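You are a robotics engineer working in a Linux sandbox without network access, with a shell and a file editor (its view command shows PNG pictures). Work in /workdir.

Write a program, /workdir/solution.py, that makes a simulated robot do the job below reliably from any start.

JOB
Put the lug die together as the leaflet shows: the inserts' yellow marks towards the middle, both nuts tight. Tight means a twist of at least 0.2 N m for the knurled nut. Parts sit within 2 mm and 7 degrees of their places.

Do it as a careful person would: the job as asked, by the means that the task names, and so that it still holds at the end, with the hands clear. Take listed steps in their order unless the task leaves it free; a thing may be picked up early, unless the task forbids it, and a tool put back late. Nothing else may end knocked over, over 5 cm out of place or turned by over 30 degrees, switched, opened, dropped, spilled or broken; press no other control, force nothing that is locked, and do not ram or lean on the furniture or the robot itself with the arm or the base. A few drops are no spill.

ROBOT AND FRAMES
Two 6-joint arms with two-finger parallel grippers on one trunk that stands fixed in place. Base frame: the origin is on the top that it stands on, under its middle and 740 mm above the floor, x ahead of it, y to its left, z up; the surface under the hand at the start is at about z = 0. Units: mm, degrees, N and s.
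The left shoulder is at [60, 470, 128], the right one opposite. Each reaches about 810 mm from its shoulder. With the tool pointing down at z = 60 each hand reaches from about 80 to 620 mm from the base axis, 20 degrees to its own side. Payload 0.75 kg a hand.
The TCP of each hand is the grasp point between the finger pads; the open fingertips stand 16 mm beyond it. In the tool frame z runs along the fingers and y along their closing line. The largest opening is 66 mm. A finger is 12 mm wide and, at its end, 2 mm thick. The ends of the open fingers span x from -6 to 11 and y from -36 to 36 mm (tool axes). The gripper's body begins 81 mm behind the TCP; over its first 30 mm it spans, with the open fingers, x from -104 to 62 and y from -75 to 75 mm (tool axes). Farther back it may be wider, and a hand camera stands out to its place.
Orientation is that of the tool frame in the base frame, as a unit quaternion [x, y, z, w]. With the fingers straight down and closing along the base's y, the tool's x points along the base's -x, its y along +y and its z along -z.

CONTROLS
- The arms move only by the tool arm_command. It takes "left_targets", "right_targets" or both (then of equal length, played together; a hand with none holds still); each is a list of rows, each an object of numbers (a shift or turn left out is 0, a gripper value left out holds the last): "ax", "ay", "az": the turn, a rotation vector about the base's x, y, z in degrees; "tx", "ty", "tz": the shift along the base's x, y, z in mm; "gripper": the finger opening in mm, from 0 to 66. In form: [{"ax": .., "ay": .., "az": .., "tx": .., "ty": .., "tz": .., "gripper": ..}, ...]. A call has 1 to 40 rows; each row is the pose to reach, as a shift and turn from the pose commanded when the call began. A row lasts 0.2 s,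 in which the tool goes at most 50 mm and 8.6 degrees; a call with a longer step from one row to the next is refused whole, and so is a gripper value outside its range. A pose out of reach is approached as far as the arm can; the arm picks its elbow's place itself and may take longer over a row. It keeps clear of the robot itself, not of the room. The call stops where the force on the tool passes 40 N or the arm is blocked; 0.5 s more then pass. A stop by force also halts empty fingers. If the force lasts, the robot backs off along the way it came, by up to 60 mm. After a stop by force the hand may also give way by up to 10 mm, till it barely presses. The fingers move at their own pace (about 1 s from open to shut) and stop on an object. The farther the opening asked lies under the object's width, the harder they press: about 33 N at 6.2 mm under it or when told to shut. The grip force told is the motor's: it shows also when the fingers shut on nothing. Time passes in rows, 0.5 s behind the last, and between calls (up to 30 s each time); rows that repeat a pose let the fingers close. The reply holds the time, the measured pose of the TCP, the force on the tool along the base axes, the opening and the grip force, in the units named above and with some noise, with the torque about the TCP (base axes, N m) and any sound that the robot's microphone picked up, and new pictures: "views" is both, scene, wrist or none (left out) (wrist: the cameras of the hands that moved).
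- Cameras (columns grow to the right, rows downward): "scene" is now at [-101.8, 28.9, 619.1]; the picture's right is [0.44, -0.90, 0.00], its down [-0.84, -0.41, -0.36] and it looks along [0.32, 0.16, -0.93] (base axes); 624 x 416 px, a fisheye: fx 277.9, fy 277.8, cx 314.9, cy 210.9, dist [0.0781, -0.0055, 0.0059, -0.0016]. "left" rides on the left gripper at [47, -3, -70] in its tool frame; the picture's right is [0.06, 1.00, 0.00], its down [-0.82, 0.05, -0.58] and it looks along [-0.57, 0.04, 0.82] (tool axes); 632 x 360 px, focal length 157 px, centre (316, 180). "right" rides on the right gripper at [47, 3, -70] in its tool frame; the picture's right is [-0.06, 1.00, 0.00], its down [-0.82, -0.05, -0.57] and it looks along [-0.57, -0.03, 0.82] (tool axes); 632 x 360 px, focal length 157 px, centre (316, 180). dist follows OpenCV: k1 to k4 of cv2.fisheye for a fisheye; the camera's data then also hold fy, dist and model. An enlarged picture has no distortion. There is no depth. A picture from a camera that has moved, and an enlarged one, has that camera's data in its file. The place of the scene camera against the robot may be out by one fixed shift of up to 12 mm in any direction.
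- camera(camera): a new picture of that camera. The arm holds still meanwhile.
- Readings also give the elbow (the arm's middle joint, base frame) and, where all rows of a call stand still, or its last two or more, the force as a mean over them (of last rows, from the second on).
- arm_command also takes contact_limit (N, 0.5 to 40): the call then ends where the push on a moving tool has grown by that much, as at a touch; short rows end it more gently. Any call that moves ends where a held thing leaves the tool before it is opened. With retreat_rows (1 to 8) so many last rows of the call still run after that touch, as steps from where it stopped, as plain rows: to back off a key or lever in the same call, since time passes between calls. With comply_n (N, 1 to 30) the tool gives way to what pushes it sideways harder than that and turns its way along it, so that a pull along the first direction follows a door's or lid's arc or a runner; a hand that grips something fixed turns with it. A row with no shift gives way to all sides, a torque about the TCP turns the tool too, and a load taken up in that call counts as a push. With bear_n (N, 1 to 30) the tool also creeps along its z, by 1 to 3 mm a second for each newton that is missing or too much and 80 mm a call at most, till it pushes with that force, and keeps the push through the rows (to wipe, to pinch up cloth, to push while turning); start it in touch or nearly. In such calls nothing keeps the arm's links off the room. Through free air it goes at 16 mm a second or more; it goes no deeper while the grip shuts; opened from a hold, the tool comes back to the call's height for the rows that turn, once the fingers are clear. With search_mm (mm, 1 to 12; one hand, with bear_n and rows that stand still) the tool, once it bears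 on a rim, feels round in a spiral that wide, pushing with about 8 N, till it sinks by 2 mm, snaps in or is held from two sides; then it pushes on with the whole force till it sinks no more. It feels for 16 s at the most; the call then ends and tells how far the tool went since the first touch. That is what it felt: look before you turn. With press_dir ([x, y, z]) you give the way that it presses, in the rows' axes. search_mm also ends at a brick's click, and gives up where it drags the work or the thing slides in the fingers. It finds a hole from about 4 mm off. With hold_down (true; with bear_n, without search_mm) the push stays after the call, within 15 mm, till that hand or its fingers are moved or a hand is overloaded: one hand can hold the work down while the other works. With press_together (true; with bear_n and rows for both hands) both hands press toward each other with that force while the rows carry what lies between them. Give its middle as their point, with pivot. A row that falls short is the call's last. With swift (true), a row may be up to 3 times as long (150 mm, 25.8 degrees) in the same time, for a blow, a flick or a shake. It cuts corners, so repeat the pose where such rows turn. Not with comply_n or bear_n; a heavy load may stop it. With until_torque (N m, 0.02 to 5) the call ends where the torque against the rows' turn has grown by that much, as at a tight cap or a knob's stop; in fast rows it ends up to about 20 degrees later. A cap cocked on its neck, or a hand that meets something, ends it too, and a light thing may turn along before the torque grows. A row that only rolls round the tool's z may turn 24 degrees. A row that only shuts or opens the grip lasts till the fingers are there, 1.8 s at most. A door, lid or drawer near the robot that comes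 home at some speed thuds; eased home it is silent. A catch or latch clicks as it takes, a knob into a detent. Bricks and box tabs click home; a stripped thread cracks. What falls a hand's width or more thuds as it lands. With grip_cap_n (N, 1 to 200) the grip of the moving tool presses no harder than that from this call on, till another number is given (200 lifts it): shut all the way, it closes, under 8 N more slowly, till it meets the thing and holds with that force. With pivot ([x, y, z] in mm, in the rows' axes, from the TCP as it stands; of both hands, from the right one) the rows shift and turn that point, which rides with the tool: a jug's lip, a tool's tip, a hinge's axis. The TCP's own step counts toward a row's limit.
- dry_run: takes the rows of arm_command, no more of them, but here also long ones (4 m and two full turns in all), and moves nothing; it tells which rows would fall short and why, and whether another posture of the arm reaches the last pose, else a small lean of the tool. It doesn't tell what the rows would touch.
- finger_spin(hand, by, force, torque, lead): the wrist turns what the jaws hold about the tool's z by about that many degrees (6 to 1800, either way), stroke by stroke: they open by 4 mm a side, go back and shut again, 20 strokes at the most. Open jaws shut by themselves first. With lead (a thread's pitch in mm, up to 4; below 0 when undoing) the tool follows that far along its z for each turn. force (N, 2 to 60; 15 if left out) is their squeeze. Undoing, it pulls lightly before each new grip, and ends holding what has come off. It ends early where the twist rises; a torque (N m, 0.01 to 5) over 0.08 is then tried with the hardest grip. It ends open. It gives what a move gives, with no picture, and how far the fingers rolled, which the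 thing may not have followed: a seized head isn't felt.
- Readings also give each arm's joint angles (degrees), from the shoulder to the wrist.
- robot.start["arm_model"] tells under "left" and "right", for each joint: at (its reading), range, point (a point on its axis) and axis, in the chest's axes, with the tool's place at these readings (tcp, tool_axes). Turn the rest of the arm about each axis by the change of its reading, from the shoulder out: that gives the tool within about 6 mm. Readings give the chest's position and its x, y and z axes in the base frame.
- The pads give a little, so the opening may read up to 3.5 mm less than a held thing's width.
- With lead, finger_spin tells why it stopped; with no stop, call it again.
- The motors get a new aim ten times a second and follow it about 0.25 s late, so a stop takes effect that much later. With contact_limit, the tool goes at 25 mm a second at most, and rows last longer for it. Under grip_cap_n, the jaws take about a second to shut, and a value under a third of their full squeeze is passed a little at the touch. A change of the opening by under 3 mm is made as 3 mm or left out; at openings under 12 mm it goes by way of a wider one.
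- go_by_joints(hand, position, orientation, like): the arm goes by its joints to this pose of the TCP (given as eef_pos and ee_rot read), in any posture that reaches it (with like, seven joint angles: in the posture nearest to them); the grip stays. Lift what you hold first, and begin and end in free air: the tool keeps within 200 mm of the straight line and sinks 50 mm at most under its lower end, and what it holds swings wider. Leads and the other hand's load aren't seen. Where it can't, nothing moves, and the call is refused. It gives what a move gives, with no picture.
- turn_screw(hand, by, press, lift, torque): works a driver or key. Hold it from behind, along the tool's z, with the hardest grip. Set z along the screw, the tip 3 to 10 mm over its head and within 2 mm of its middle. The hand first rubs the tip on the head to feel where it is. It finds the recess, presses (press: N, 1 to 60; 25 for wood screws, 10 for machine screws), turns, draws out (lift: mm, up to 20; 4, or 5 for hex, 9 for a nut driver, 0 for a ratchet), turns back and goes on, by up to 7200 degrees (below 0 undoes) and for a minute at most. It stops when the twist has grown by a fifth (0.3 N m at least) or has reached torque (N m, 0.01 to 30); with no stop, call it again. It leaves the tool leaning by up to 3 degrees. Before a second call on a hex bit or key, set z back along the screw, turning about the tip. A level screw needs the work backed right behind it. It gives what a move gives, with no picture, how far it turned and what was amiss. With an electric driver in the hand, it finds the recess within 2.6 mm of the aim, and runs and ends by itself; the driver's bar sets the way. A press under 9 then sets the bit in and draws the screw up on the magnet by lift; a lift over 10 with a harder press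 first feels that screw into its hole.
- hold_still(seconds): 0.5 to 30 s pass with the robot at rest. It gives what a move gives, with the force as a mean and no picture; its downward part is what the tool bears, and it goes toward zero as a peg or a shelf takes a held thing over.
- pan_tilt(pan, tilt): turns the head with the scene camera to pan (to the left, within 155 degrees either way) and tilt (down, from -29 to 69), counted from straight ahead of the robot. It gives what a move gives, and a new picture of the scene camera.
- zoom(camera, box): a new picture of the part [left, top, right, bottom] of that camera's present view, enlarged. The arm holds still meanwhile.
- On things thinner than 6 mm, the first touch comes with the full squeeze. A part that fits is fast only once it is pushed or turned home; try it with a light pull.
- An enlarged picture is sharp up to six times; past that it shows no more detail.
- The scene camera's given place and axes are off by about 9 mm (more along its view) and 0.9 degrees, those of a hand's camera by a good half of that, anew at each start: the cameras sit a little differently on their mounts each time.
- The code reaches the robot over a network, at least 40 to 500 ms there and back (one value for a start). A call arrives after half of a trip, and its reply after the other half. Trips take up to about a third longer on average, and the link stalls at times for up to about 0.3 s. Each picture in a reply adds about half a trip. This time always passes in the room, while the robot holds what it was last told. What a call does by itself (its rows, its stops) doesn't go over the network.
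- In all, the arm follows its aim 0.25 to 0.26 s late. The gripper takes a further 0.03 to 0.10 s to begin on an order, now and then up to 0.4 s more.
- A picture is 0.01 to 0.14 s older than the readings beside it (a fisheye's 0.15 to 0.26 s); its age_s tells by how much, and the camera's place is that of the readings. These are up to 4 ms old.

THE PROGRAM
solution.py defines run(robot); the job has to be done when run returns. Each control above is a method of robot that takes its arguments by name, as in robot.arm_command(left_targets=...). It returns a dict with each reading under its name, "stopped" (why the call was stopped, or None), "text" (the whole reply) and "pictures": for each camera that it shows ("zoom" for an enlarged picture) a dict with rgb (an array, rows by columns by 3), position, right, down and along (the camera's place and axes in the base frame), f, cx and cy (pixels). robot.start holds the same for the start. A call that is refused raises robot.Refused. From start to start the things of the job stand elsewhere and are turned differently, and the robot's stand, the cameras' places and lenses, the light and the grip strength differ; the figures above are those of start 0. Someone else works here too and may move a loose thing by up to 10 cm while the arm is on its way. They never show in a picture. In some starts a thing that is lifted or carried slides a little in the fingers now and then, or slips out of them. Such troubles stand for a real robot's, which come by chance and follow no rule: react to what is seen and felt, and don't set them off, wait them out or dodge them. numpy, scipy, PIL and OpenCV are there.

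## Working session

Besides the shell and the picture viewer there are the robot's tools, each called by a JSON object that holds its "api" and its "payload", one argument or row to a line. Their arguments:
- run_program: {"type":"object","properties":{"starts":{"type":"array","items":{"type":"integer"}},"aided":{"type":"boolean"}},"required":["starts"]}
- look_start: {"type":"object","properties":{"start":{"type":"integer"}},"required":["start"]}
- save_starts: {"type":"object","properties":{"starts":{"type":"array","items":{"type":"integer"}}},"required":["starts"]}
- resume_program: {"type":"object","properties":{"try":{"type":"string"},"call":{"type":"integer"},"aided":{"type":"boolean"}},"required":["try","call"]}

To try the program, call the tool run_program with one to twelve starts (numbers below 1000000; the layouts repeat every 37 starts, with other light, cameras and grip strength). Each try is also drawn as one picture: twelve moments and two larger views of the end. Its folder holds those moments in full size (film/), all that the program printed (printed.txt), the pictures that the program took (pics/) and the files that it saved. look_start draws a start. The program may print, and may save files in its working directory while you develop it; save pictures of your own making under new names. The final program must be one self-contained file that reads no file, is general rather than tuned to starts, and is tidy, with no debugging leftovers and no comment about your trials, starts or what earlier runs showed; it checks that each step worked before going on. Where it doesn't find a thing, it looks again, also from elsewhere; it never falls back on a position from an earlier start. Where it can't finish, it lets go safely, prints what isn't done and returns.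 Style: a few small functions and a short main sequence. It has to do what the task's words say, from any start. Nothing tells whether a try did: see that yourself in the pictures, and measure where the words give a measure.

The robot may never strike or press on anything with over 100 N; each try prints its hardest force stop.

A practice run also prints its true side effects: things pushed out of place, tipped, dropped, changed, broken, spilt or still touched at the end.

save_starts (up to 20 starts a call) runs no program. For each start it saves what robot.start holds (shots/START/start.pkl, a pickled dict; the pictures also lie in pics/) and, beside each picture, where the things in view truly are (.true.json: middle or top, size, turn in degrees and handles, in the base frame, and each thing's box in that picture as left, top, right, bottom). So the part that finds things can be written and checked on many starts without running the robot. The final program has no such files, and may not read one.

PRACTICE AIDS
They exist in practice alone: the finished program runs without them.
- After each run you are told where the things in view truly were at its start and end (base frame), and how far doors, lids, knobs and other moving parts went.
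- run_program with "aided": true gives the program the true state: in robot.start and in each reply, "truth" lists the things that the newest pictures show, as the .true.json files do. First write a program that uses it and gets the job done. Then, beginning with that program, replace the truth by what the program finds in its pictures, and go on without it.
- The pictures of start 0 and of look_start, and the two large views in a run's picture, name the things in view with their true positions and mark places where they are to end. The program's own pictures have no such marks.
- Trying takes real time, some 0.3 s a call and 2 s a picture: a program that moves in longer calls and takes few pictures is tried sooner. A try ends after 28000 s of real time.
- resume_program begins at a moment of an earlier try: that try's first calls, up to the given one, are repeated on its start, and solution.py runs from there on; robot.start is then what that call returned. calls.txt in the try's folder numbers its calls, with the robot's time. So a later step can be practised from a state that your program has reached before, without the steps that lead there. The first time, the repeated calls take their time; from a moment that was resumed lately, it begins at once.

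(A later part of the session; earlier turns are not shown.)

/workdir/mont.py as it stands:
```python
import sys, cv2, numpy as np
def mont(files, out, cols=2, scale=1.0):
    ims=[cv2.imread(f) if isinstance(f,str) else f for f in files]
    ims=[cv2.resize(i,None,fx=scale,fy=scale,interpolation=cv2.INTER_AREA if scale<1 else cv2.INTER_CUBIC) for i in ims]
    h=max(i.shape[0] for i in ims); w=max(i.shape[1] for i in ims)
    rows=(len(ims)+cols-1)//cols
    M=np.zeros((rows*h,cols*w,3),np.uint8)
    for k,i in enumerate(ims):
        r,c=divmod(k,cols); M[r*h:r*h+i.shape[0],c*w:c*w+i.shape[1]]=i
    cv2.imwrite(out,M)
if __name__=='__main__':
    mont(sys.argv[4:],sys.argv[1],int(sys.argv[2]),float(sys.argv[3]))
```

View /workdir/v/a.png

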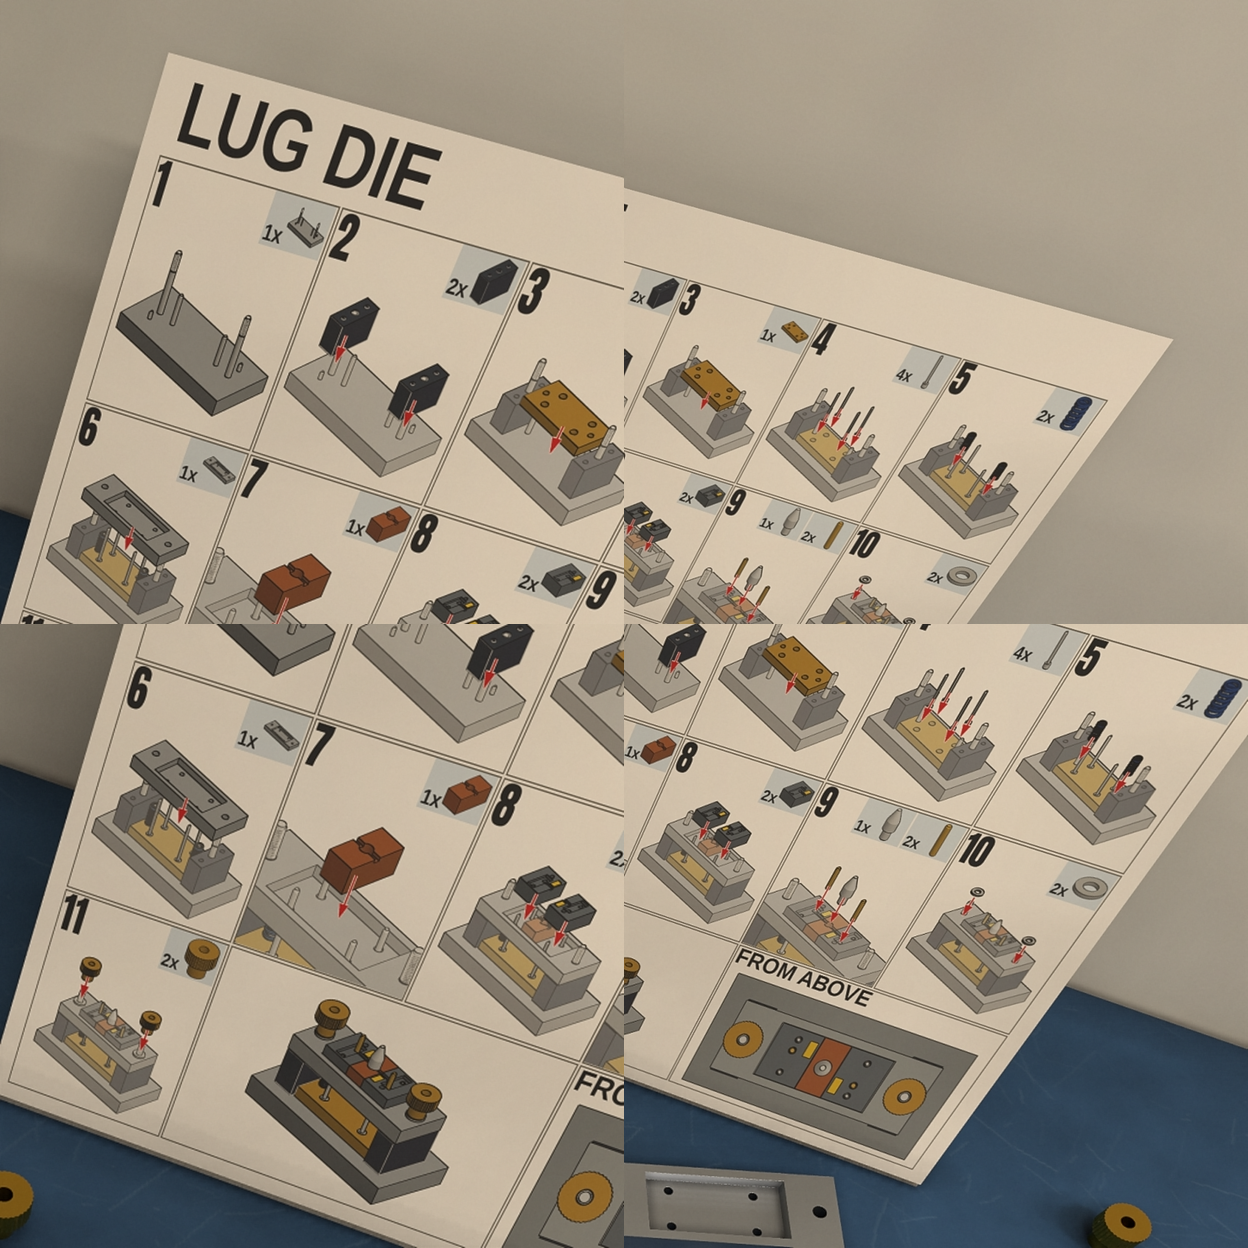

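View /workdir/v/b.png

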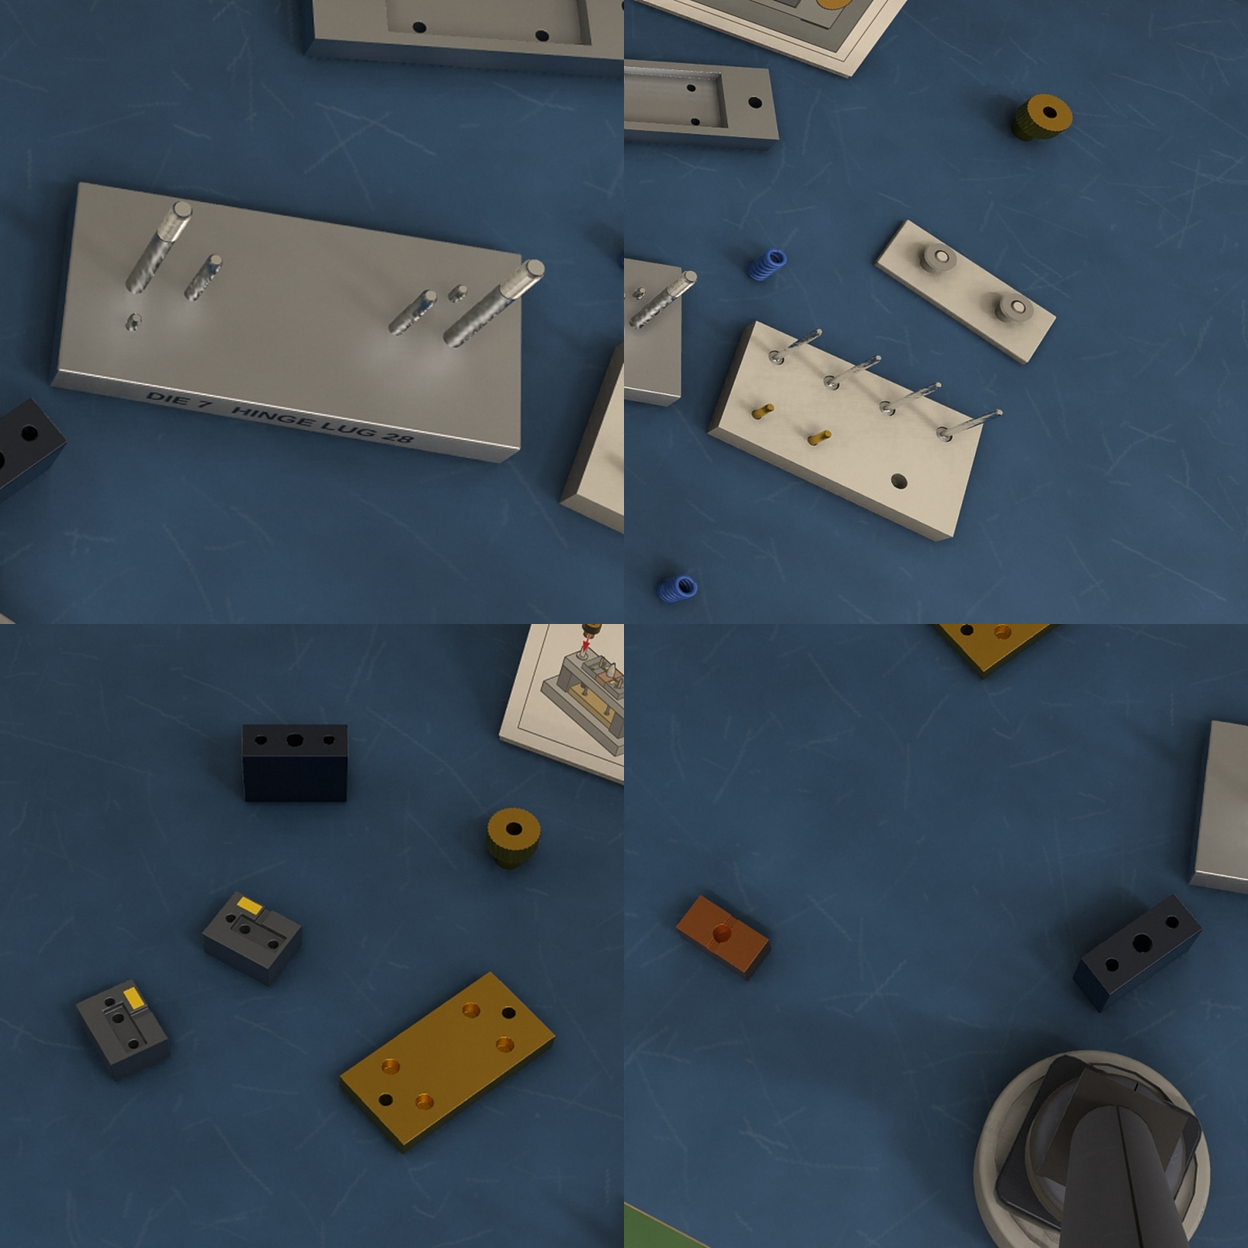

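```bash
cd /workdir; python3 mont.py v/a.png 3 0.8 shots/{1,2,3,4,5,6,7,8,9}/pics/000_scene.png; python3 - <<'EOF'
import json,pickle,glob
for s in range(20):
    st=pickle.load(open(f'shots/{s}/start.pkl','rb'))
    th={}
    for c in ['scene','left','right']:
        for t in json.load(open(f'shots/{s}/pics/000_{c}.true.json'))['things']:
            th[(t['name'],tuple(t['centre']))]=t
    print(s, st['pictures']['scene']['position'], st['head pan, tilt'], st['left_eef_pos'], st['right_eef_pos'], st['chest position'])
    print('   ', '; '.join(f"{k[0].split()[-1] if k[0] not in ('ejector plate','holder plate','core pin') else k[0][:6]} {int(k[1][0])},{int(k[1][1])}"+(f" y{int(t['yaw'])}" if 'base' in k[0] else '') for k,t in sorted(th.items())))
names={}
for f in glob.glob('shots/*/pics/*.true.json'):
    for t in json.load(open(f))['things']:
        names.setdefault(t['name'],set()).add((tuple(t['size']),tuple(t['foot_top_z']),t['tilt']))
for k,v in names.items(): print(k,v)
EOF
```

```text
0 [-101.8   28.9  619.1] [26.4, 68.8] [395.8, 469.7, 204.0] [277.6, -346.9, 335.1] [-0.1, -0.2, 127.9]
    insert 211,307; insert 290,274; base 222,-64 y106; pin 256,-240; pin 257,-207; ejecto 270,154; holder 402,-91; nut 404,178; spring 100,-193; spring 316,-187; block 26,202; rail 105,20; rail 396,303; cone 65,-290; washer 353,-328; washer 366,-280
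1 [-72.5 -18.7 640.9] [-12.1, 52.7] [397.0, 470.1, 289.1] [351.9, -352.1, 294.7] [-0.0, -0.1, 127.9]
    insert 255,200; insert 434,371; base 283,34 y-87; ejecto 188,332; holder 406,-55; nut 223,-169; nut 362,-384; spring 33,-272; spring 342,-160; block 419,76; rail 151,138; rail 352,225; cone 344,-225; washer 238,-306; washer 238,-256; rest 238,-281
2 [-66.  -37.2 657.2] [-21.6, 42.9] [396.8, 470.5, 283.3] [271.6, -357.3, 289.4] [-0.1, -0.2, 128.0]
    insert 118,12; insert 406,288; base 229,-40 y-90; pin 238,-283; pin 243,-250; pin 249,-218; pin 254,-185; ejecto 284,183; holder 332,18; spring 143,-271; spring 448,-335; block 423,214; rail 321,309; rail 415,134; cone 425,-287; washer 327,-189
3 [-98.5  25.3 620.1] [22.4, 67.8] [348.2, 67.7, 234.7] [292.0, -201.3, 271.4] [0.2, -0.1, 128.1]
    insert 121,191; insert 333,250; base 135,37 y-87; pin 154,-311; pin 158,-278; pin 161,-245; pin 165,-213; ejecto 25,280; holder 254,12; spring 35,-250; spring 326,-95; block 212,178; rail 110,-140; rail 296,142; cone 232,-96; washer 234,-187
4 [-96.5 -13.1 619.1] [-11.7, 68.8] [288.8, 29.9, 234.8] [345.0, -307.0, 282.8] [-0.0, -0.1, 127.9]
    insert 178,166; insert 542,289; base 220,13 y-81; pin 166,-231; pin 176,-263; pin 186,-294; pin 196,-326; ejecto 349,81; holder 413,386; spring 281,-136; spring 520,-245; block 228,270; rail 248,359; rail 306,216; cone 309,-82; washer 298,-238
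5 [-99.7  24.1 619.1] [21.7, 68.8] [283.1, 66.0, 272.9] [357.6, -217.2, 237.5] [0.3, -0.1, 128.1]
    insert 410,404; insert 432,170; base 188,-11 y87; ejecto 352,245; holder 404,13; nut 317,-378; nut 355,-107; spring 330,59; spring 391,-218; block 177,196; rail 265,315; rail 315,131; cone 304,-139; washer 240,-286; washer 260,-240; rest 250,-263
6 [-66.5  25.1 650.4] [15.0, 46.8] [396.6, 470.4, 264.7] [308.9, -396.4, 269.3] [-0.0, 0.1, 127.9]
    insert 405,327; insert 434,149; core p 227,-236; core p 236,-205; base 231,-34 y-108; pin 246,-311; pin 255,-280; pin 265,-248; pin 275,-216; ejecto 341,171; holder 432,-12; spring 149,-164; spring 314,-397; block 242,273; rail 196,198; rail 239,386
7 [-86.   10.9 626.4] [8.4, 62.8] [350.5, 53.6, 234.8] [315.8, -274.2, 293.6] [-0.0, 0.0, 127.9]
    insert 421,288; insert 516,315; base 206,-53 y2; pin 258,-189; pin 262,-222; pin 266,-255; pin 270,-287; ejecto 327,279; holder 392,-42; nut 108,-271; spring 239,117; block 232,272; rail 239,46; rail 248,224; washer 354,-218; washer 379,-174
8 [-95.2   1.  619.1] [0.9, 68.8] [300.5, 470.1, 324.2] [315.5, -356.4, 328.2] [-0.1, -0.1, 128.0]
    insert 285,427; insert 299,128; base 117,-27 y-82; ejecto 267,309; holder 268,-44; nut 296,-178; nut 299,-274; stand 85,-258; block 219,89; rail -23,300; rail 235,139; washer 211,-171; washer 229,-217; rest 220,-194
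9 [-65.  -11.3 648.8] [-6.8, 47.8] [288.0, 39.6, 260.9] [390.9, -355.4, 236.7] [0.1, -0.2, 128.2]
    insert 255,161; insert 538,314; core p 221,-269; base 214,0 y-83; pin 221,-347; pin 238,-318; pin 255,-290; pin 272,-261; ejecto 333,155; holder 349,-23; spring 185,-182; spring 466,-296; block 364,328; rail 97,163; rail 175,185; cone 182,-129
10 [-63.    0.9 650.8] [0.5, 46.6] [288.8, 31.0, 236.3] [331.8, -320.3, 305.7] [-0.1, 0.0, 127.9]
    insert 358,178; insert 425,188; core p 232,-201; core p 239,-169; base 290,-24 y-92; pin 257,-274; pin 264,-242; pin 271,-210; pin 278,-178; ejecto 464,359; holder 411,-34; spring 278,-388; spring 404,-184; block 270,116; rail 21,211; rail 361,322
11 [-96.2  11.9 619.1] [10.5, 68.8] [288.4, 31.1, 234.7] [294.6, -335.5, 360.0] [0.1, 0.1, 127.9]
    insert 191,173; insert 259,-123; core p 239,-216; core p 240,-249; base 244,35 y-98; pin 279,-215; pin 280,-314; pin 280,-281; pin 280,-248; ejecto 344,248; holder 404,-49; spring 93,-281; spring 363,-169; block 514,324; rail 211,293; rail 434,254
12 [-95.6  -8.  619.1] [-7.1, 68.8] [318.1, 156.4, 235.8] [348.1, -64.6, 235.2] [-0.1, -0.0, 127.9]
    insert 358,416; insert 430,192; base 223,1 y-108; leaflet 585,0; ejecto 156,312; holder 427,-40; nut 217,-343; nut 442,-192; spring 201,154; spring 249,209; block 392,118; rail 322,280; rail 342,-113; cone 343,-44; washer 349,-269; washer 351,-219
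13 [-88.   -4.6 624.3] [-3.7, 64.4] [281.1, 74.1, 282.6] [273.3, -226.0, 315.4] [0.1, -0.0, 127.9]
    insert 169,324; insert 444,355; base 232,-27 y-79; pin 146,-196; pin 154,-228; pin 162,-260; pin 170,-292; ejecto 365,236; holder 387,39; spring 192,104; block 67,119; rail 213,414; rail 260,186; cone 323,-176; washer 324,-292; washer 346,-247
14 [-95.4  18.1 620.5] [15.6, 67.5] [349.7, 60.1, 234.6] [357.4, -294.0, 286.6] [-0.1, -0.1, 128.1]
    insert 288,214; insert 371,146; base 256,0 y-90; leaflet 562,0; ejecto 255,336; holder 399,-73; nut 262,-124; nut 398,-379; stand 197,-233; spring 495,-272; block 394,219; rail 66,234; rail 366,53; washer 348,-248; washer 358,-199; rest 353,-223
15 [-92.3  -2.3 621. ] [-2.0, 67.1] [290.1, 9.3, 234.2] [406.4, -353.7, 237.0] [-0.0, -0.0, 128.0]
    insert 135,144; insert 301,143; base 206,-17 y-79; leaflet 535,0; ejecto 368,10; holder 409,272; nut 42,-97; nut 348,-187; spring 300,-87; block 196,255; rail -21,139; rail 349,365; cone 230,-162; washer 259,-289; washer 263,-339; rest 261,-314
16 [-100.5  -26.   619.1] [-23.6, 68.8] [396.8, 469.5, 258.2] [296.0, -374.3, 261.7] [0.2, -0.1, 127.8]
    insert 159,347; insert 176,12; base 256,0 y-90; ejecto 350,62; holder 426,-19; nut 210,-362; nut 312,-407; spring 248,143; spring 377,-177; block 218,279; rail 336,288; rail 377,180; cone 365,-118; washer 354,-271; washer 373,-317; rest 364,-294
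17 [-70.   16.9 643.5] [10.6, 51.1] [322.3, 147.8, 235.7] [329.3, -131.6, 273.4] [0.1, -0.0, 127.9]
    insert 39,281; insert 448,309; base 222,39 y-90; leaflet 535,0; pin 103,-319; ejecto 260,226; holder 335,-37; nut 402,-5; nut 402,45; spring 346,147; block 127,142; rail 177,375; rail 330,99; washer 279,-246; washer 281,-296; rest 280,-271
18 [-69.8   4.7 641.9] [3.0, 52.0] [289.8, 20.1, 234.9] [298.7, -293.2, 288.3] [0.0, 0.0, 128.0]
    insert 20,163; insert 385,81; core p 221,-245; core p 224,-278; base 217,16 y-80; pin 261,-242; pin 264,-275; pin 267,-308; pin 270,-340; ejecto 293,202; holder 358,-55; spring 64,-169; spring 134,-193; block 444,-20; rail 206,316; rail 263,-150
19 [-96.8 -14.6 619.1] [-13.0, 68.8] [396.9, 469.5, 270.1] [314.7, -366.0, 274.1] [-0.1, -0.1, 128.0]
    insert 166,219; insert 170,97; base 8,-160 y-92; pin 221,-209; pin 224,-242; pin 227,-274; pin 230,-307; ejecto 317,279; holder 353,11; spring 270,-93; block 210,356; rail 260,-10; rail 312,182; cone 257,-142; washer 314,-200; washer 315,-250
die base {((180.0, 85.0, 86.0), (0.0, 86.0), 0)}
spacer rail {((22.0, 56.0, 34.0), (0.0, 34.0), 0)}
ejector plate {((100.0, 50.0, 10.0), (0.0, 10.0), 0)}
ejector pin {((8.0, 8.0, 51.0), (6.0, 57.0), 0)}
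return spring {((12.0, 12.0, 23.0), (0.0, 23.0), 0)}
holder plate {((150.0, 54.0, 14.0), (0.0, 14.0), 0)}
runner block {((20.0, 41.0, 16.0), (0.0, 16.0), 0)}
cavity insert {((32.0, 41.0, 16.0), (0.0, 16.0), 0)}
sprue cone {((12.0, 12.0, 30.0), (0.0, 30.0), 0)}
washer {((18.0, 17.0, 2.0), (14.0, 16.0), 0)}
knurled nut {((28.0, 26.0, 22.0), (0.0, 22.0), 0)}
washer rest {((100.0, 40.0, 16.0), (0.0, 17.0), 0)}
pin stand {((135.0, 75.0, 14.0), (0.0, 14.0), 0)}
die leaflet {((420.0, 193.0, 265.0), (0.0, 265.0), 0)}
core pin {((5.0, 5.0, 24.0), (5.0, 29.0), 0)}
```

View /workdir/v/a.png

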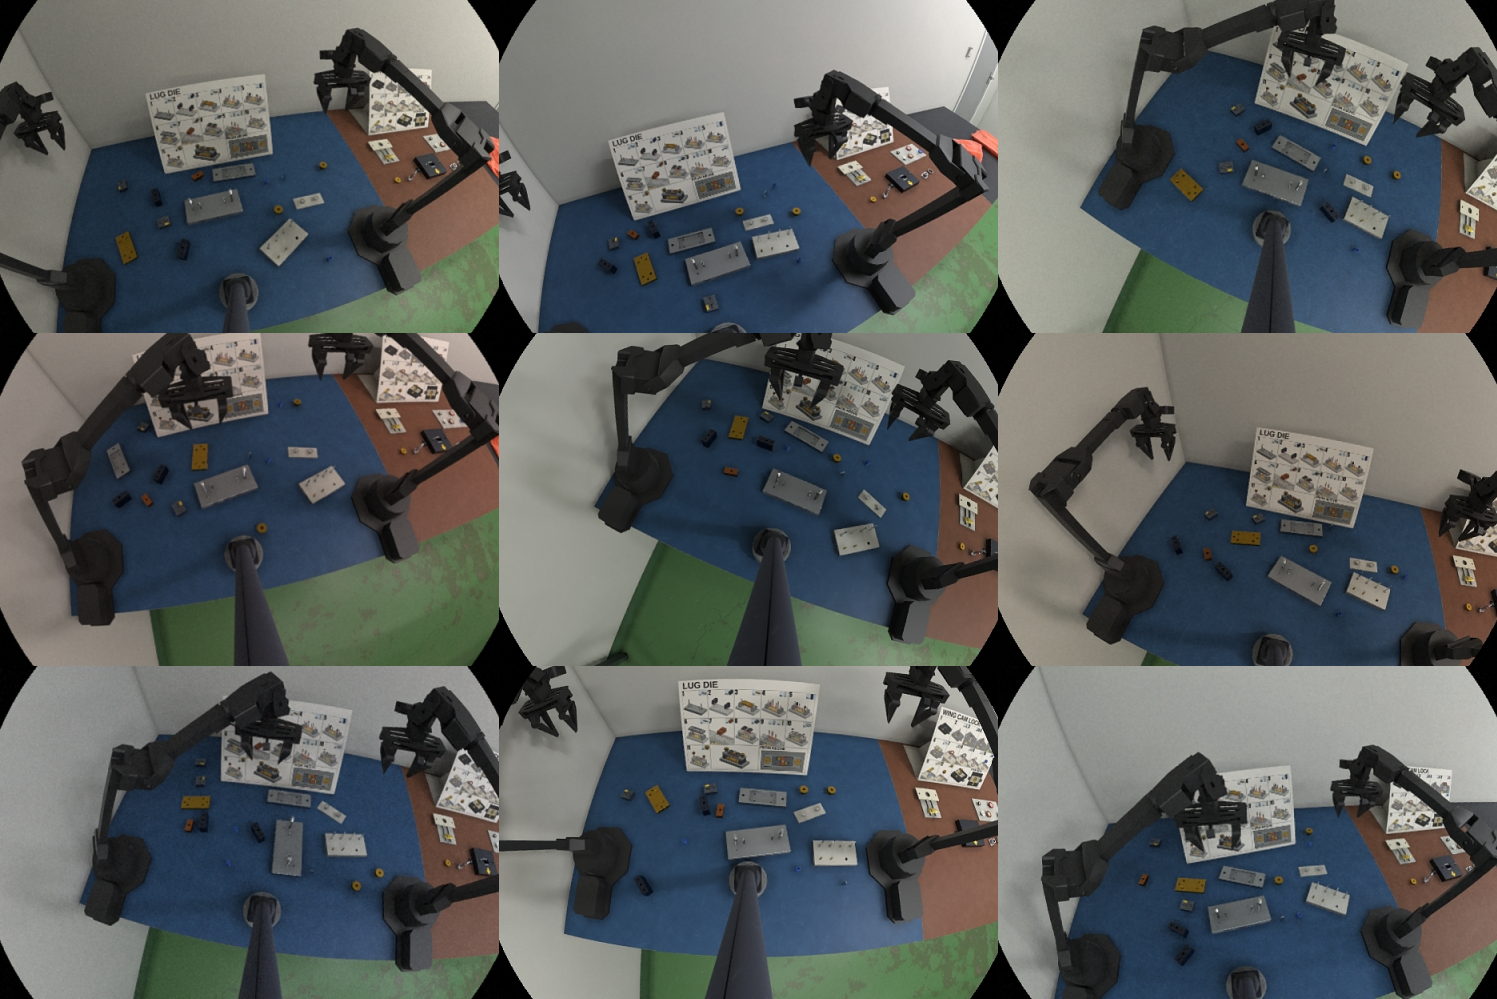

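```bash
cd /workdir; df -h . | tail -1; cat > dev.py <<'EOF'
import numpy as np, pickle, time, os, cv2
from scipy.spatial.transform import Rotation as Rot
np.set_printoptions(precision=2, suppress=True, linewidth=160)
class Rec:
    def __init__(s, robot):
        s.r=robot; s.log=[('start',{},robot.start)]; s.last=dict(robot.start); s.start=robot.start; s.Refused=robot.Refused
    def __getattr__(s,n):
        f=getattr(s.r,n)
        def g(**k):
            t=time.time(); o=f(**k); o['real']=time.time()-t
            s.log.append((n,k,o)); s.last.update(o); return o
        return g
    def save(s,name='log.pkl'):
        pickle.dump(s.log,open(name,'wb'))
def pose(r,h):
    return np.array(r.last[h+'_eef_pos']), Rot.from_quat(r.last[h+'_ee_rot'])
def down(yaw):
    return Rot.from_euler('z',yaw,degrees=True)*Rot.from_quat([0,1,0,0])
def rows(d,rv,step=35,astep=7,grip=None,n=None):
    n=n or int(max(1,np.ceil(np.linalg.norm(d)/step),np.ceil(np.linalg.norm(rv)/astep)))
    out=[]
    for i in range(1,n+1):
        f=i/n; o=dict(tx=d[0]*f,ty=d[1]*f,tz=d[2]*f,ax=rv[0]*f,ay=rv[1]*f,az=rv[2]*f)
        if grip is not None: o['gripper']=grip
        out.append({k:float(v) for k,v in o.items()})
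    return out
def move(r,h,p,R=None,grip=None,step=35,**k):
    p0,R0=pose(r,h)
    rv=np.zeros(3) if R is None else (R*R0.inv()).as_rotvec(degrees=True)
    o=r.arm_command(**{h+'_targets':rows(np.array(p)-p0,rv,step=step,grip=grip)},**k)
    p1,R1=pose(r,h)
    print(h,'err',p1-p,(R1*(R or R0).inv()).as_rotvec(degrees=True),'F',o[h+'_wrist_force'],o['stopped'],'t %.1f real %.2f'%(o['time_s'],o['real']))
    return o
def shift(r,h,d,rv=(0,0,0),n=None,grip=None,**k):
    p0,R0=pose(r,h)
    o=r.arm_command(**{h+'_targets':rows(np.array(d,float),np.array(rv,float),n=n,grip=grip)},**k)
    p1,R1=pose(r,h)
    print(h,'cmd',d,rv,'got',p1-p0,(R1*R0.inv()).as_rotvec(degrees=True),'F',o[h+'_wrist_force'],o['stopped'],'t %.1f real %.2f'%(o['time_s'],o['real']))
    return o
EOF
cat > solution.py <<'EOF'
import sys, os
sys.path.insert(0,'/workdir')
print(os.getcwd(), os.path.exists('/workdir/dev.py'), os.cpu_count())
from dev import *
def run(robot):
    r=Rec(robot); h='right'
    o=move(r,h,[222,-64,170],down(16),views='both'); print(o['text'])
    move(r,h,[222,-64,170],down(16))
    move(r,h,[222,-64,170],down(16))
    move(r,h,[222,-64,170],down(16))
    for ax in range(3):
        for sg in (1,-1):
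            for i in range(6):
                d=[0,0,0]; d[ax]=sg*1.0
                shift(r,h,d)
    for ax in range(3):
        for sg in (1,-1):
            for i in range(3):
                d=[0,0,0]; d[ax]=sg*1.0
                shift(r,h,[0,0,0],d)
    o=r.hold_still(seconds=2); print(o['text'])
    move(r,h,[222,-64,110],down(16),views='wrist')
    o=r.zoom(camera='right',box=[166,0,466,300]); print(o['real'],o['text'])
    o=r.zoom(camera='right',box=[216,60,416,160]); print(o['real'],o['text'])
    o=r.zoom(camera='scene',box=[350,110,500,260]); print(o['real'],o['text'])
    shift(r,h,[0,0,0],n=6,grip=0,views='wrist')
    o=r.zoom(camera='right',box=[256,90,376,210]); print(o['real'],o['text'])
    r.save()
EOF
```

```text
/dev/vda        252G  1.4G   80G   2% /
```

{"api": "run_program", "payload": {
  "starts": [0],
  "aided": true
}}

```text
start 0: the program ran to its end; ended at 76 s after 65 calls; force stops 0; side effects: none; picture: runs/003_start0/film.png
truly, at the start (base frame, mm): die base middle [222.0, -64.0, 43.0], turned 106.0 degrees; spacer rail middle [396.0, 303.0, 17.0], turned 27.0 degrees; spacer rail middle [105.0, 20.0, 17.0], turned -118.0 degrees; ejector plate middle [270.0, 154.0, 5.0], turned 155.0 degrees; ejector pin middle [257.0, -207.0, 32.0], turned -92.0 degrees; ejector pin middle [256.0, -240.0, 32.0], turned -92.0 degrees; return spring middle [100.0, -193.0, 12.0], turned -45.0 degrees; return spring middle [316.0, -187.0, 12.0], turned 5.0 degrees; holder plate middle [402.0, -91.0, 7.0], turned 112.0 degrees; runner block middle [26.0, 202.0, 8.0], turned 173.0 degrees; cavity insert middle [211.0, 307.0, 8.0], turned -34.0 degrees; cavity insert middle [290.0, 274.0, 8.0], turned -6.0 degrees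; sprue cone middle [65.0, -290.0, 15.0], turned -135.0 degrees; washer middle [366.0, -280.0, 15.0], turned -105.0 degrees; washer middle [353.0, -328.0, 15.0], turned -105.0 degrees; knurled nut middle [404.0, 178.0, 11.0], turned 163.0 degrees
truly, at the end (base frame, mm): die base middle [222.0, -64.0, 43.0], turned 106.0 degrees; spacer rail middle [396.0, 303.0, 17.0], turned 27.0 degrees; spacer rail middle [105.0, 20.0, 17.0], turned -118.0 degrees; ejector plate middle [270.0, 154.0, 5.0], turned 155.0 degrees; ejector pin middle [257.0, -207.0, 32.0], turned -92.0 degrees; ejector pin middle [256.0, -240.0, 32.0], turned -92.0 degrees; ejector pin middle [255.0, -273.0, 32.0], turned -92.0 degrees; ejector pin middle [254.0, -306.0, 32.0], turned -92.0 degrees; return spring middle [100.0, -193.0, 12.0], turned -45.0 degrees; return spring middle [316.0, -187.0, 12.0], turned 5.0 degrees; holder plate middle [402.0, -91.0, 7.0], turned 112.0 degrees; runner block middle [26.0, 202.0, 8.0], turned 173.0 degrees; cavity insert middle [211.0, 307.0, 8.0], turned -34.0 degrees; cavity insert middle [290.0, 274.0, 8.0], turned -6.0 degrees; core pin middle [217.0, -205.0, 17.0], turned -92.0 degrees; core pin middle [216.0, -238.0, 17.0], turned -92.0 degrees
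d [0, 0, 0] [0, 1.0, 0] got [ 1.2 -0.3 -0.1] [ 0.12  0.83 -0.  ] F [-5.2, -10.7, -3.6] None t 55.2 real 0.69
right cmd [0, 0, 0] [0, 1.0, 0] got [-0.7  1.   0.6] [-0.18  1.25 -0.11] F [-3.4, -9.2, -3.9] None t 56.3 real 0.70
right cmd [0, 0, 0] [0, -1.0, 0] got [ 1.7  0.5 -0.2] [ 0.31 -0.54  0.11] F [0.0, -1.2, 0.5] None t 57.4 real 0.68
right cmd [0, 0, 0] [0, -1.0, 0] got [ 0.5  0.2 -0.3] [-0.12 -0.83  0.  ] F [1.4, -0.4, 1.5] None t 58.5 real 0.71
right cmd [0, 0, 0] [0, -1.0, 0] got [-0.5  1.6 -0.8] [-0.2  -1.07  0.12] F [0.7, 1.9, 2.0] None t 59.7 real 0.91
right cmd [0, 0, 0] [0, 0, 1.0] got [ 0.3 -0.2 -0.2] [-0.08 -0.24  0.81] F [2.3, 4.2, 2.6] None t 60.8 real 0.62
right cmd [0, 0, 0] [0, 0, 1.0] got [ 0.1  0.1 -1.6] [ 0.13 -0.09  0.81] F [2.8, 6.9, 3.8] None t 61.9 real 0.65
right cmd [0, 0, 0] [0, 0, 1.0] got [-0.3 -0.6 -1.6] [-0.13  0.1   1.39] F [1.8, 6.3, 2.8] None t 63.0 real 0.61
right cmd [0, 0, 0] [0, 0, -1.0] got [-0.3 -0.1 -0.2] [-0.   -0.   -0.94] F [2.2, 5.2, 1.5] None t 64.1 real 0.64
right cmd [0, 0, 0] [0, 0, -1.0] got [-0.1  0.   0. ] [-0.   -0.   -0.81] F [0.1, 2.2, 0.4] None t 65.2 real 0.90
right cmd [0, 0, 0] [0, 0, -1.0] got [0. 0. 0.] [-0.   -0.   -0.81] F [0.7, 2.9, -0.5] None t 66.3 real 0.66
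time_s: 69.2
left_eef_pos: [395.4, 469.7, 204.3]
left_ee_rot: [0.0, 1.0, 0.002, -0.004]
left_wrist_force: [1.4, 1.2, -0.1]
left_mean force: [0.09, -0.11, -0.1]
left_torque: [0.0, -0.02, -0.01]
left_finger_gap: 65.9
left_gripper_force: 0.0
left_joint angles: [0.1, -4.0, 0.0, 99.2, -0.2, 85.3, 0.1]
left_elbow: [98.1, 470.0, 431.1]
right_eef_pos: [223.4, -64.8, 166.4]
right_ee_rot: [-0.143, 0.99, -0.004, -0.005]
right_wrist_force: [0.9, 1.5, -0.2]
right_mean force: [0.78, 1.44, 0.32]
right_torque: [-0.03, -0.04, 0.03]
right_finger_gap: 65.9
right_gripper_force: 0.1
right_joint angles: [67.9, 16.3, 0.0, 80.0, 0.3, 84.4, 51.5]
right_elbow: [112.9, -339.1, 399.0]
chest position: [-0.1, -0.2, 127.9]
chest axes: [[1.0, 0.0, 0.0], [0.0, 1.0, 0.0], [0.0, 0.0, 1.0]]
head pan, tilt: [26.4, 68.8]
right err [ 0.1  0.2 10. ] [ 0.86 -0.34 -0.13] F [0.7, 1.3, 2.8] None t 70.5 real 1.39
0.6363630294799805 1.20 times; it has an f, cx and cy of its own
0.6798877716064453 3.16 times; it has an f, cx and cy of its own
0.9810349941253662 3.42 times; it has an f, cx and cy of its own
right cmd [0, 0, 0] (0, 0, 0) got [-0.8 -0.9 -4.2] [-0.23 -0.03 -0.24] F [-0.8, -0.3, 1.5] None t 75.4 real 1.87
0.7939584255218506 3.00 times; it has an f, cx and cy of its own
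```

```bash
cd /workdir; R=runs/003_start0; ls $R $R/pics; grep -v '^left_\|^right_\|^chest\|^head' $R/printed.txt | cut -c1-150 | head -60
```

```text
runs/003_start0:
calls.txt
film
film.png
log.pkl
pics
printed.txt
solution.py

runs/003_start0/pics:
000_left.json
000_left.png
000_right.json
000_right.png
000_scene.json
000_scene.png
001_right.json
001_right.png
001_scene.json
001_scene.png
072_right.json
072_right.png
073_zoom.json
073_zoom.png
074_zoom.json
074_zoom.png
075_zoom.json
075_zoom.png
076_right.json
076_right.png
078_zoom.json
078_zoom.png
/workdir/runs/003_start0 True 2
right err [-2.4 -4.8 -3. ] [-0.68 -0.1  -0.02] F [-2.9, -10.2, -3.7] None t 2.8 real 2.29
time_s: 2.8
right joints allow a turn about the tool's z of: [120.0, -220.0]
right err [-0.2  2.1 -0.1] [ 0.26 -0.2  -0.02] F [-4.5, -10.1, -3.0] None t 4.2 real 0.77
right err [ 0.6  2.4 -0.2] [ 0.36 -0.07 -0.02] F [-1.1, -2.1, 0.5] None t 5.3 real 0.58
right err [ 0.6  0.5 -0.5] [ 0.07  0.36 -0.13] F [-0.1, 2.4, 1.2] None t 6.4 real 0.60
right cmd [1.0, 0, 0] (0, 0, 0) got [ 0.6 -0.5  0.1] [-0.11 -0.02  0.  ] F [0.0, -0.6, 0.7] None t 7.5 real 0.58
right cmd [1.0, 0, 0] (0, 0, 0) got [ 1.1 -0.5 -0.3] [0. 0. 0.] F [-1.8, -3.2, -0.8] None t 8.6 real 0.58
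right cmd [1.0, 0, 0] (0, 0, 0) got [ 1.5 -0.5  0.1] [0. 0. 0.] F [-1.7, -3.2, -0.7] None t 9.7 real 0.84
right cmd [1.0, 0, 0] (0, 0, 0) got [0.2 0.  0. ] [0. 0. 0.] F [-1.4, -2.2, 0.0] None t 10.8 real 0.58
right cmd [1.0, 0, 0] (0, 0, 0) got [ 1.7 -0.5  0.1] [0. 0. 0.] F [-1.8, -5.2, -1.7] None t 11.9 real 0.59
right cmd [1.0, 0, 0] (0, 0, 0) got [ 0.4 -0.4 -0.1] [0. 0. 0.] F [-2.5, -4.8, -1.4] None t 13.0 real 0.61
right cmd [-1.0, 0, 0] (0, 0, 0) got [0.1 0.  0.1] [0. 0. 0.] F [-2.0, -5.1, -1.2] None t 14.1 real 0.64
right cmd [-1.0, 0, 0] (0, 0, 0) got [-0.1  0.1  0. ] [0. 0. 0.] F [-1.4, -3.9, -1.9] None t 15.3 real 0.89
right cmd [-1.0, 0, 0] (0, 0, 0) got [-0.6  0.3  0.1] [0.   0.   0.11] F [-0.5, -1.4, 0.4] None t 16.4 real 0.57
right cmd [-1.0, 0, 0] (0, 0, 0) got [-0.9  0.4  0.1] [0. 0. 0.] F [-0.6, 0.1, 0.1] None t 17.5 real 0.59
right cmd [-1.0, 0, 0] (0, 0, 0) got [-1.   0.3 -0.2] [0. 0. 0.] F [0.7, -0.6, 0.5] None t 18.6 real 0.60
right cmd [-1.0, 0, 0] (0, 0, 0) got [-0.3  0.1 -0.1] [-0.13  0.1   0.  ] F [1.4, 2.1, 2.9] None t 19.8 real 0.58
right cmd [0, 1.0, 0] (0, 0, 0) got [-0.9  0.1 -0.2] [0. 0. 0.] F [-0.4, -2.9, 0.3] None t 20.9 real 0.90
right cmd [0, 1.0, 0] (0, 0, 0) got [-0.5  0.3  0.1] [0. 0. 0.] F [-3.1, -10.4, -3.5] None t 22.0 real 0.66
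right cmd [0, 1.0, 0] (0, 0, 0) got [-0.6  0.5  0.3] [0. 0. 0.] F [-3.6, -9.8, -3.9] None t 23.1 real 0.70
right cmd [0, 1.0, 0] (0, 0, 0) got [0.4 1.  1. ] [ 0.13 -0.1  -0.  ] F [-4.3, -11.3, -4.2] None t 24.2 real 0.67
right cmd [0, 1.0, 0] (0, 0, 0) got [0.3 0.7 0.1] [-0.02  0.11  0.  ] F [-5.0, -10.7, -4.5] None t 25.3 real 0.69
right cmd [0, 1.0, 0] (0, 0, 0) got [-0.1  1.4  0.3] [0. 0. 0.] F [-3.2, -10.5, -4.7] None t 26.4 real 0.90
right cmd [0, -1.0, 0] (0, 0, 0) got [0.1 0.2 0.1] [0. 0. 0.] F [-1.2, -1.3, 1.6] None t 27.5 real 0.68
right cmd [0, -1.0, 0] (0, 0, 0) got [ 0.  -0.1 -0.4] [0. 0. 0.] F [1.9, 4.9, 3.0] None t 28.6 real 0.66
right cmd [0, -1.0, 0] (0, 0, 0) got [-0.1  0.  -0.2] [ 0.02 -0.11  0.  ] F [1.6, 3.8, 3.4] None t 29.7 real 0.59
right cmd [0, -1.0, 0] (0, 0, 0) got [-0.3 -0.6 -0.8] [-0.13  0.1   0.  ] F [2.3, 5.7, 4.1] None t 30.8 real 0.63
right cmd [0, -1.0, 0] (0, 0, 0) got [ 0.1 -1.1 -1.9] [-0.24  0.08  0.  ] F [3.2, 7.3, 2.4] None t 31.9 real 0.89
right cmd [0, -1.0, 0] (0, 0, 0) got [ 0.1 -0.2 -0.2] [-0.11 -0.02  0.11] F [2.6, 5.8, 2.3] None t 33.0 real 0.59
right cmd [0, 0, 1.0] (0, 0, 0) got [-0.1 -0.2 -0.2] [0. 0. 0.] F [2.3, 5.3, 1.3] None t 34.1 real 0.64
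right cmd [0, 0, 1.0] (0, 0, 0) got [-0.2 -0.9  0.2] [-0.23 -0.03 -0.11] F [1.1, 0.9, -2.3] None t 35.2 real 0.62
right cmd [0, 0, 1.0] (0, 0, 0) got [0.  0.  0.1] [0. 0. 0.] F [1.4, 0.3, -1.8] None t 36.3 real 0.63
right cmd [0, 0, 1.0] (0, 0, 0) got [-0.9 -0.9 -0.1] [-0.37  0.18  0.  ] F [-0.4, -3.0, -3.4] None t 37.4 real 0.81
right cmd [0, 0, 1.0] (0, 0, 0) got [0.  0.1 0.3] [0. 0. 0.] F [-0.3, -1.8, -3.4] None t 38.5 real 0.58
right cmd [0, 0, 1.0] (0, 0, 0) got [ 0.1 -0.8  0.4] [-0.11 -0.02  0.  ] F [-1.9, -3.0, -4.2] None t 39.6 real 0.57
right cmd [0, 0, -1.0] (0, 0, 0) got [0.1 0.1 0.3] [0. 0. 0.] F [0.7, 0.2, -1.1] None t 40.7 real 0.59
right cmd [0, 0, -1.0] (0, 0, 0) got [0.1 0.4 0.1] [ 0.11  0.02 -0.  ] F [1.4, 4.9, 1.5] None t 41.8 real 0.58
right cmd [0, 0, -1.0] (0, 0, 0) got [0.2 0.3 0.1] [ 0.13 -0.1   0.  ] F [1.7, 4.6, 1.5] None t 42.9 real 0.78
right cmd [0, 0, -1.0] (0, 0, 0) got [ 0.2  0.4 -0.3] [ 0.24 -0.08 -0.  ] F [3.7, 8.7, 4.0] None t 44.0 real 0.59
right cmd [0, 0, -1.0] (0, 0, 0) got [-0.1 -0.1 -0.1] [0. 0. 0.] F [1.7, 6.0, 2.5] None t 45.1 real 0.61
right cmd [0, 0, -1.0] (0, 0, 0) got [ 0.   0.  -1.1] [0.   0.   0.11] F [3.3, 7.9, 4.3] None t 46.2 real 0.59
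right cmd [0, 0, 0] [1.0, 0, 0] got [ 0.1  1.1 -4.7] [ 0.55  0.19 -0.12] F [3.2, 10.6, 2.8] None t 47.3 real 0.58
right cmd [0, 0, 0] [1.0, 0, 0] got [ 0.1 -0.1 -3.8] [ 0.45  0.06 -0.  ] F [4.0, 12.6, 2.5] None t 48.4 real 0.85
right cmd [0, 0, 0] [1.0, 0, 0] got [-0.4  0.4  0.2] [ 0.79  0.11 -0.12] F [4.9, 12.4, 2.3] None t 49.5 real 0.65
right cmd [0, 0, 0] [-1.0, 0, 0] got [ 0.  -1.6  0.5] [-0.23 -0.03  0.  ] F [0.3, 0.4, -3.2] None t 50.6 real 0.65
right cmd [0, 0, 0] [-1.0, 0, 0] got [-0.1 -1.9  5.7] [-0.7   0.02  0.01] F [-2.6, -6.8, -3.9] None t 51.8 real 0.66
right cmd [0, 0, 0] [-1.0, 0, 0] got [-0.3 -1.2  3.2] [-0.65 -0.32  0.12] F [-3.2, -9.5, -3.6] None t 52.9 real 0.63
right cmd [0, 0, 0] [0, 1.0, 0] got [-0.8  0.7  2.3] [ 0.15  0.6  -0.12] F [-2.4, -5.2, -1.0] None t 54.1 real 1.02
right cmd [0, 0, 0] [0, 1.0, 0] got [ 1.2 -0.3 -0.1] [ 0.12  0.83 -0.  ] F [-5.2, -10.7, -3.6] None t 55.2 real 0.69
right cmd [0, 0, 0] [0, 1.0, 0] got [-0.7  1.   0.6] [-0.18  1.25 -0.11] F [-3.4, -9.2, -3.9] None t 56.3 real 0.70
right cmd [0, 0, 0] [0, -1.0, 0] got [ 1.7  0.5 -0.2] [ 0.31 -0.54  0.11] F [0.0, -1.2, 0.5] None t 57.4 real 0.68
right cmd [0, 0, 0] [0, -1.0, 0] got [ 0.5  0.2 -0.3] [-0.12 -0.83  0.  ] F [1.4, -0.4, 1.5] None t 58.5 real 0.71
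right cmd [0, 0, 0] [0, -1.0, 0] got [-0.5  1.6 -0.8] [-0.2  -1.07  0.12] F [0.7, 1.9, 2.0] None t 59.7 real 0.91
right cmd [0, 0, 0] [0, 0, 1.0] got [ 0.3 -0.2 -0.2] [-0.08 -0.24  0.81] F [2.3, 4.2, 2.6] None t 60.8 real 0.62
right cmd [0, 0, 0] [0, 0, 1.0] got [ 0.1  0.1 -1.6] [ 0.13 -0.09  0.81] F [2.8, 6.9, 3.8] None t 61.9 real 0.65
right cmd [0, 0, 0] [0, 0, 1.0] got [-0.3 -0.6 -1.6] [-0.13  0.1   1.39] F [1.8, 6.3, 2.8] None t 63.0 real 0.61
right cmd [0, 0, 0] [0, 0, -1.0] got [-0.3 -0.1 -0.2] [-0.   -0.   -0.94] F [2.2, 5.2, 1.5] None t 64.1 real 0.64
right cmd [0, 0, 0] [0, 0, -1.0] got [-0.1  0.   0. ] [-0.   -0.   -0.81] F [0.1, 2.2, 0.4] None t 65.2 real 0.90
```

```bash
cd /workdir; P=runs/003_start0/pics; python3 mont.py v/a.png 2 1 $P/072_right.png $P/076_right.png ; python3 mont.py v/b.png 2 1 $P/073_zoom.png $P/074_zoom.png $P/075_zoom.png $P/078_zoom.png; cat $P/073_zoom.json $P/074_zoom.json $P/078_zoom.json; head -5 runs/003_start0/calls.txt | cut -c1-300
```

```text
{"position": [175.5, -74.8, 187.7], "right": [-0.2155, 0.9764, 0.014], "down": [0.7974, 0.1677, 0.5797], "along": [0.5636, 0.1361, -0.8147], "f": 188.3, "cx": 316.0, "cy": 216.0, "age_s": 0.033}{"position": [175.4, -74.9, 187.5], "right": [-0.2155, 0.9764, 0.0135], "down": [0.7975, 0.168, 0.5795], "along": [0.5635, 0.1357, -0.8149], "f": 495.9, "cx": 316.0, "cy": 401.2, "age_s": 0.049}{"position": [174.6, -75.4, 184.4], "right": [-0.2112, 0.9774, 0.0101], "down": [0.7964, 0.166, 0.5814], "along": [0.5666, 0.1309, -0.8135], "f": 470.8, "cx": 316.0, "cy": 270.0, "age_s": 0.026}1 2.8 s arm_command
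2 4.2 s arm_command
3 5.3 s arm_command
4 6.4 s arm_command
5 7.5 s arm_command
```

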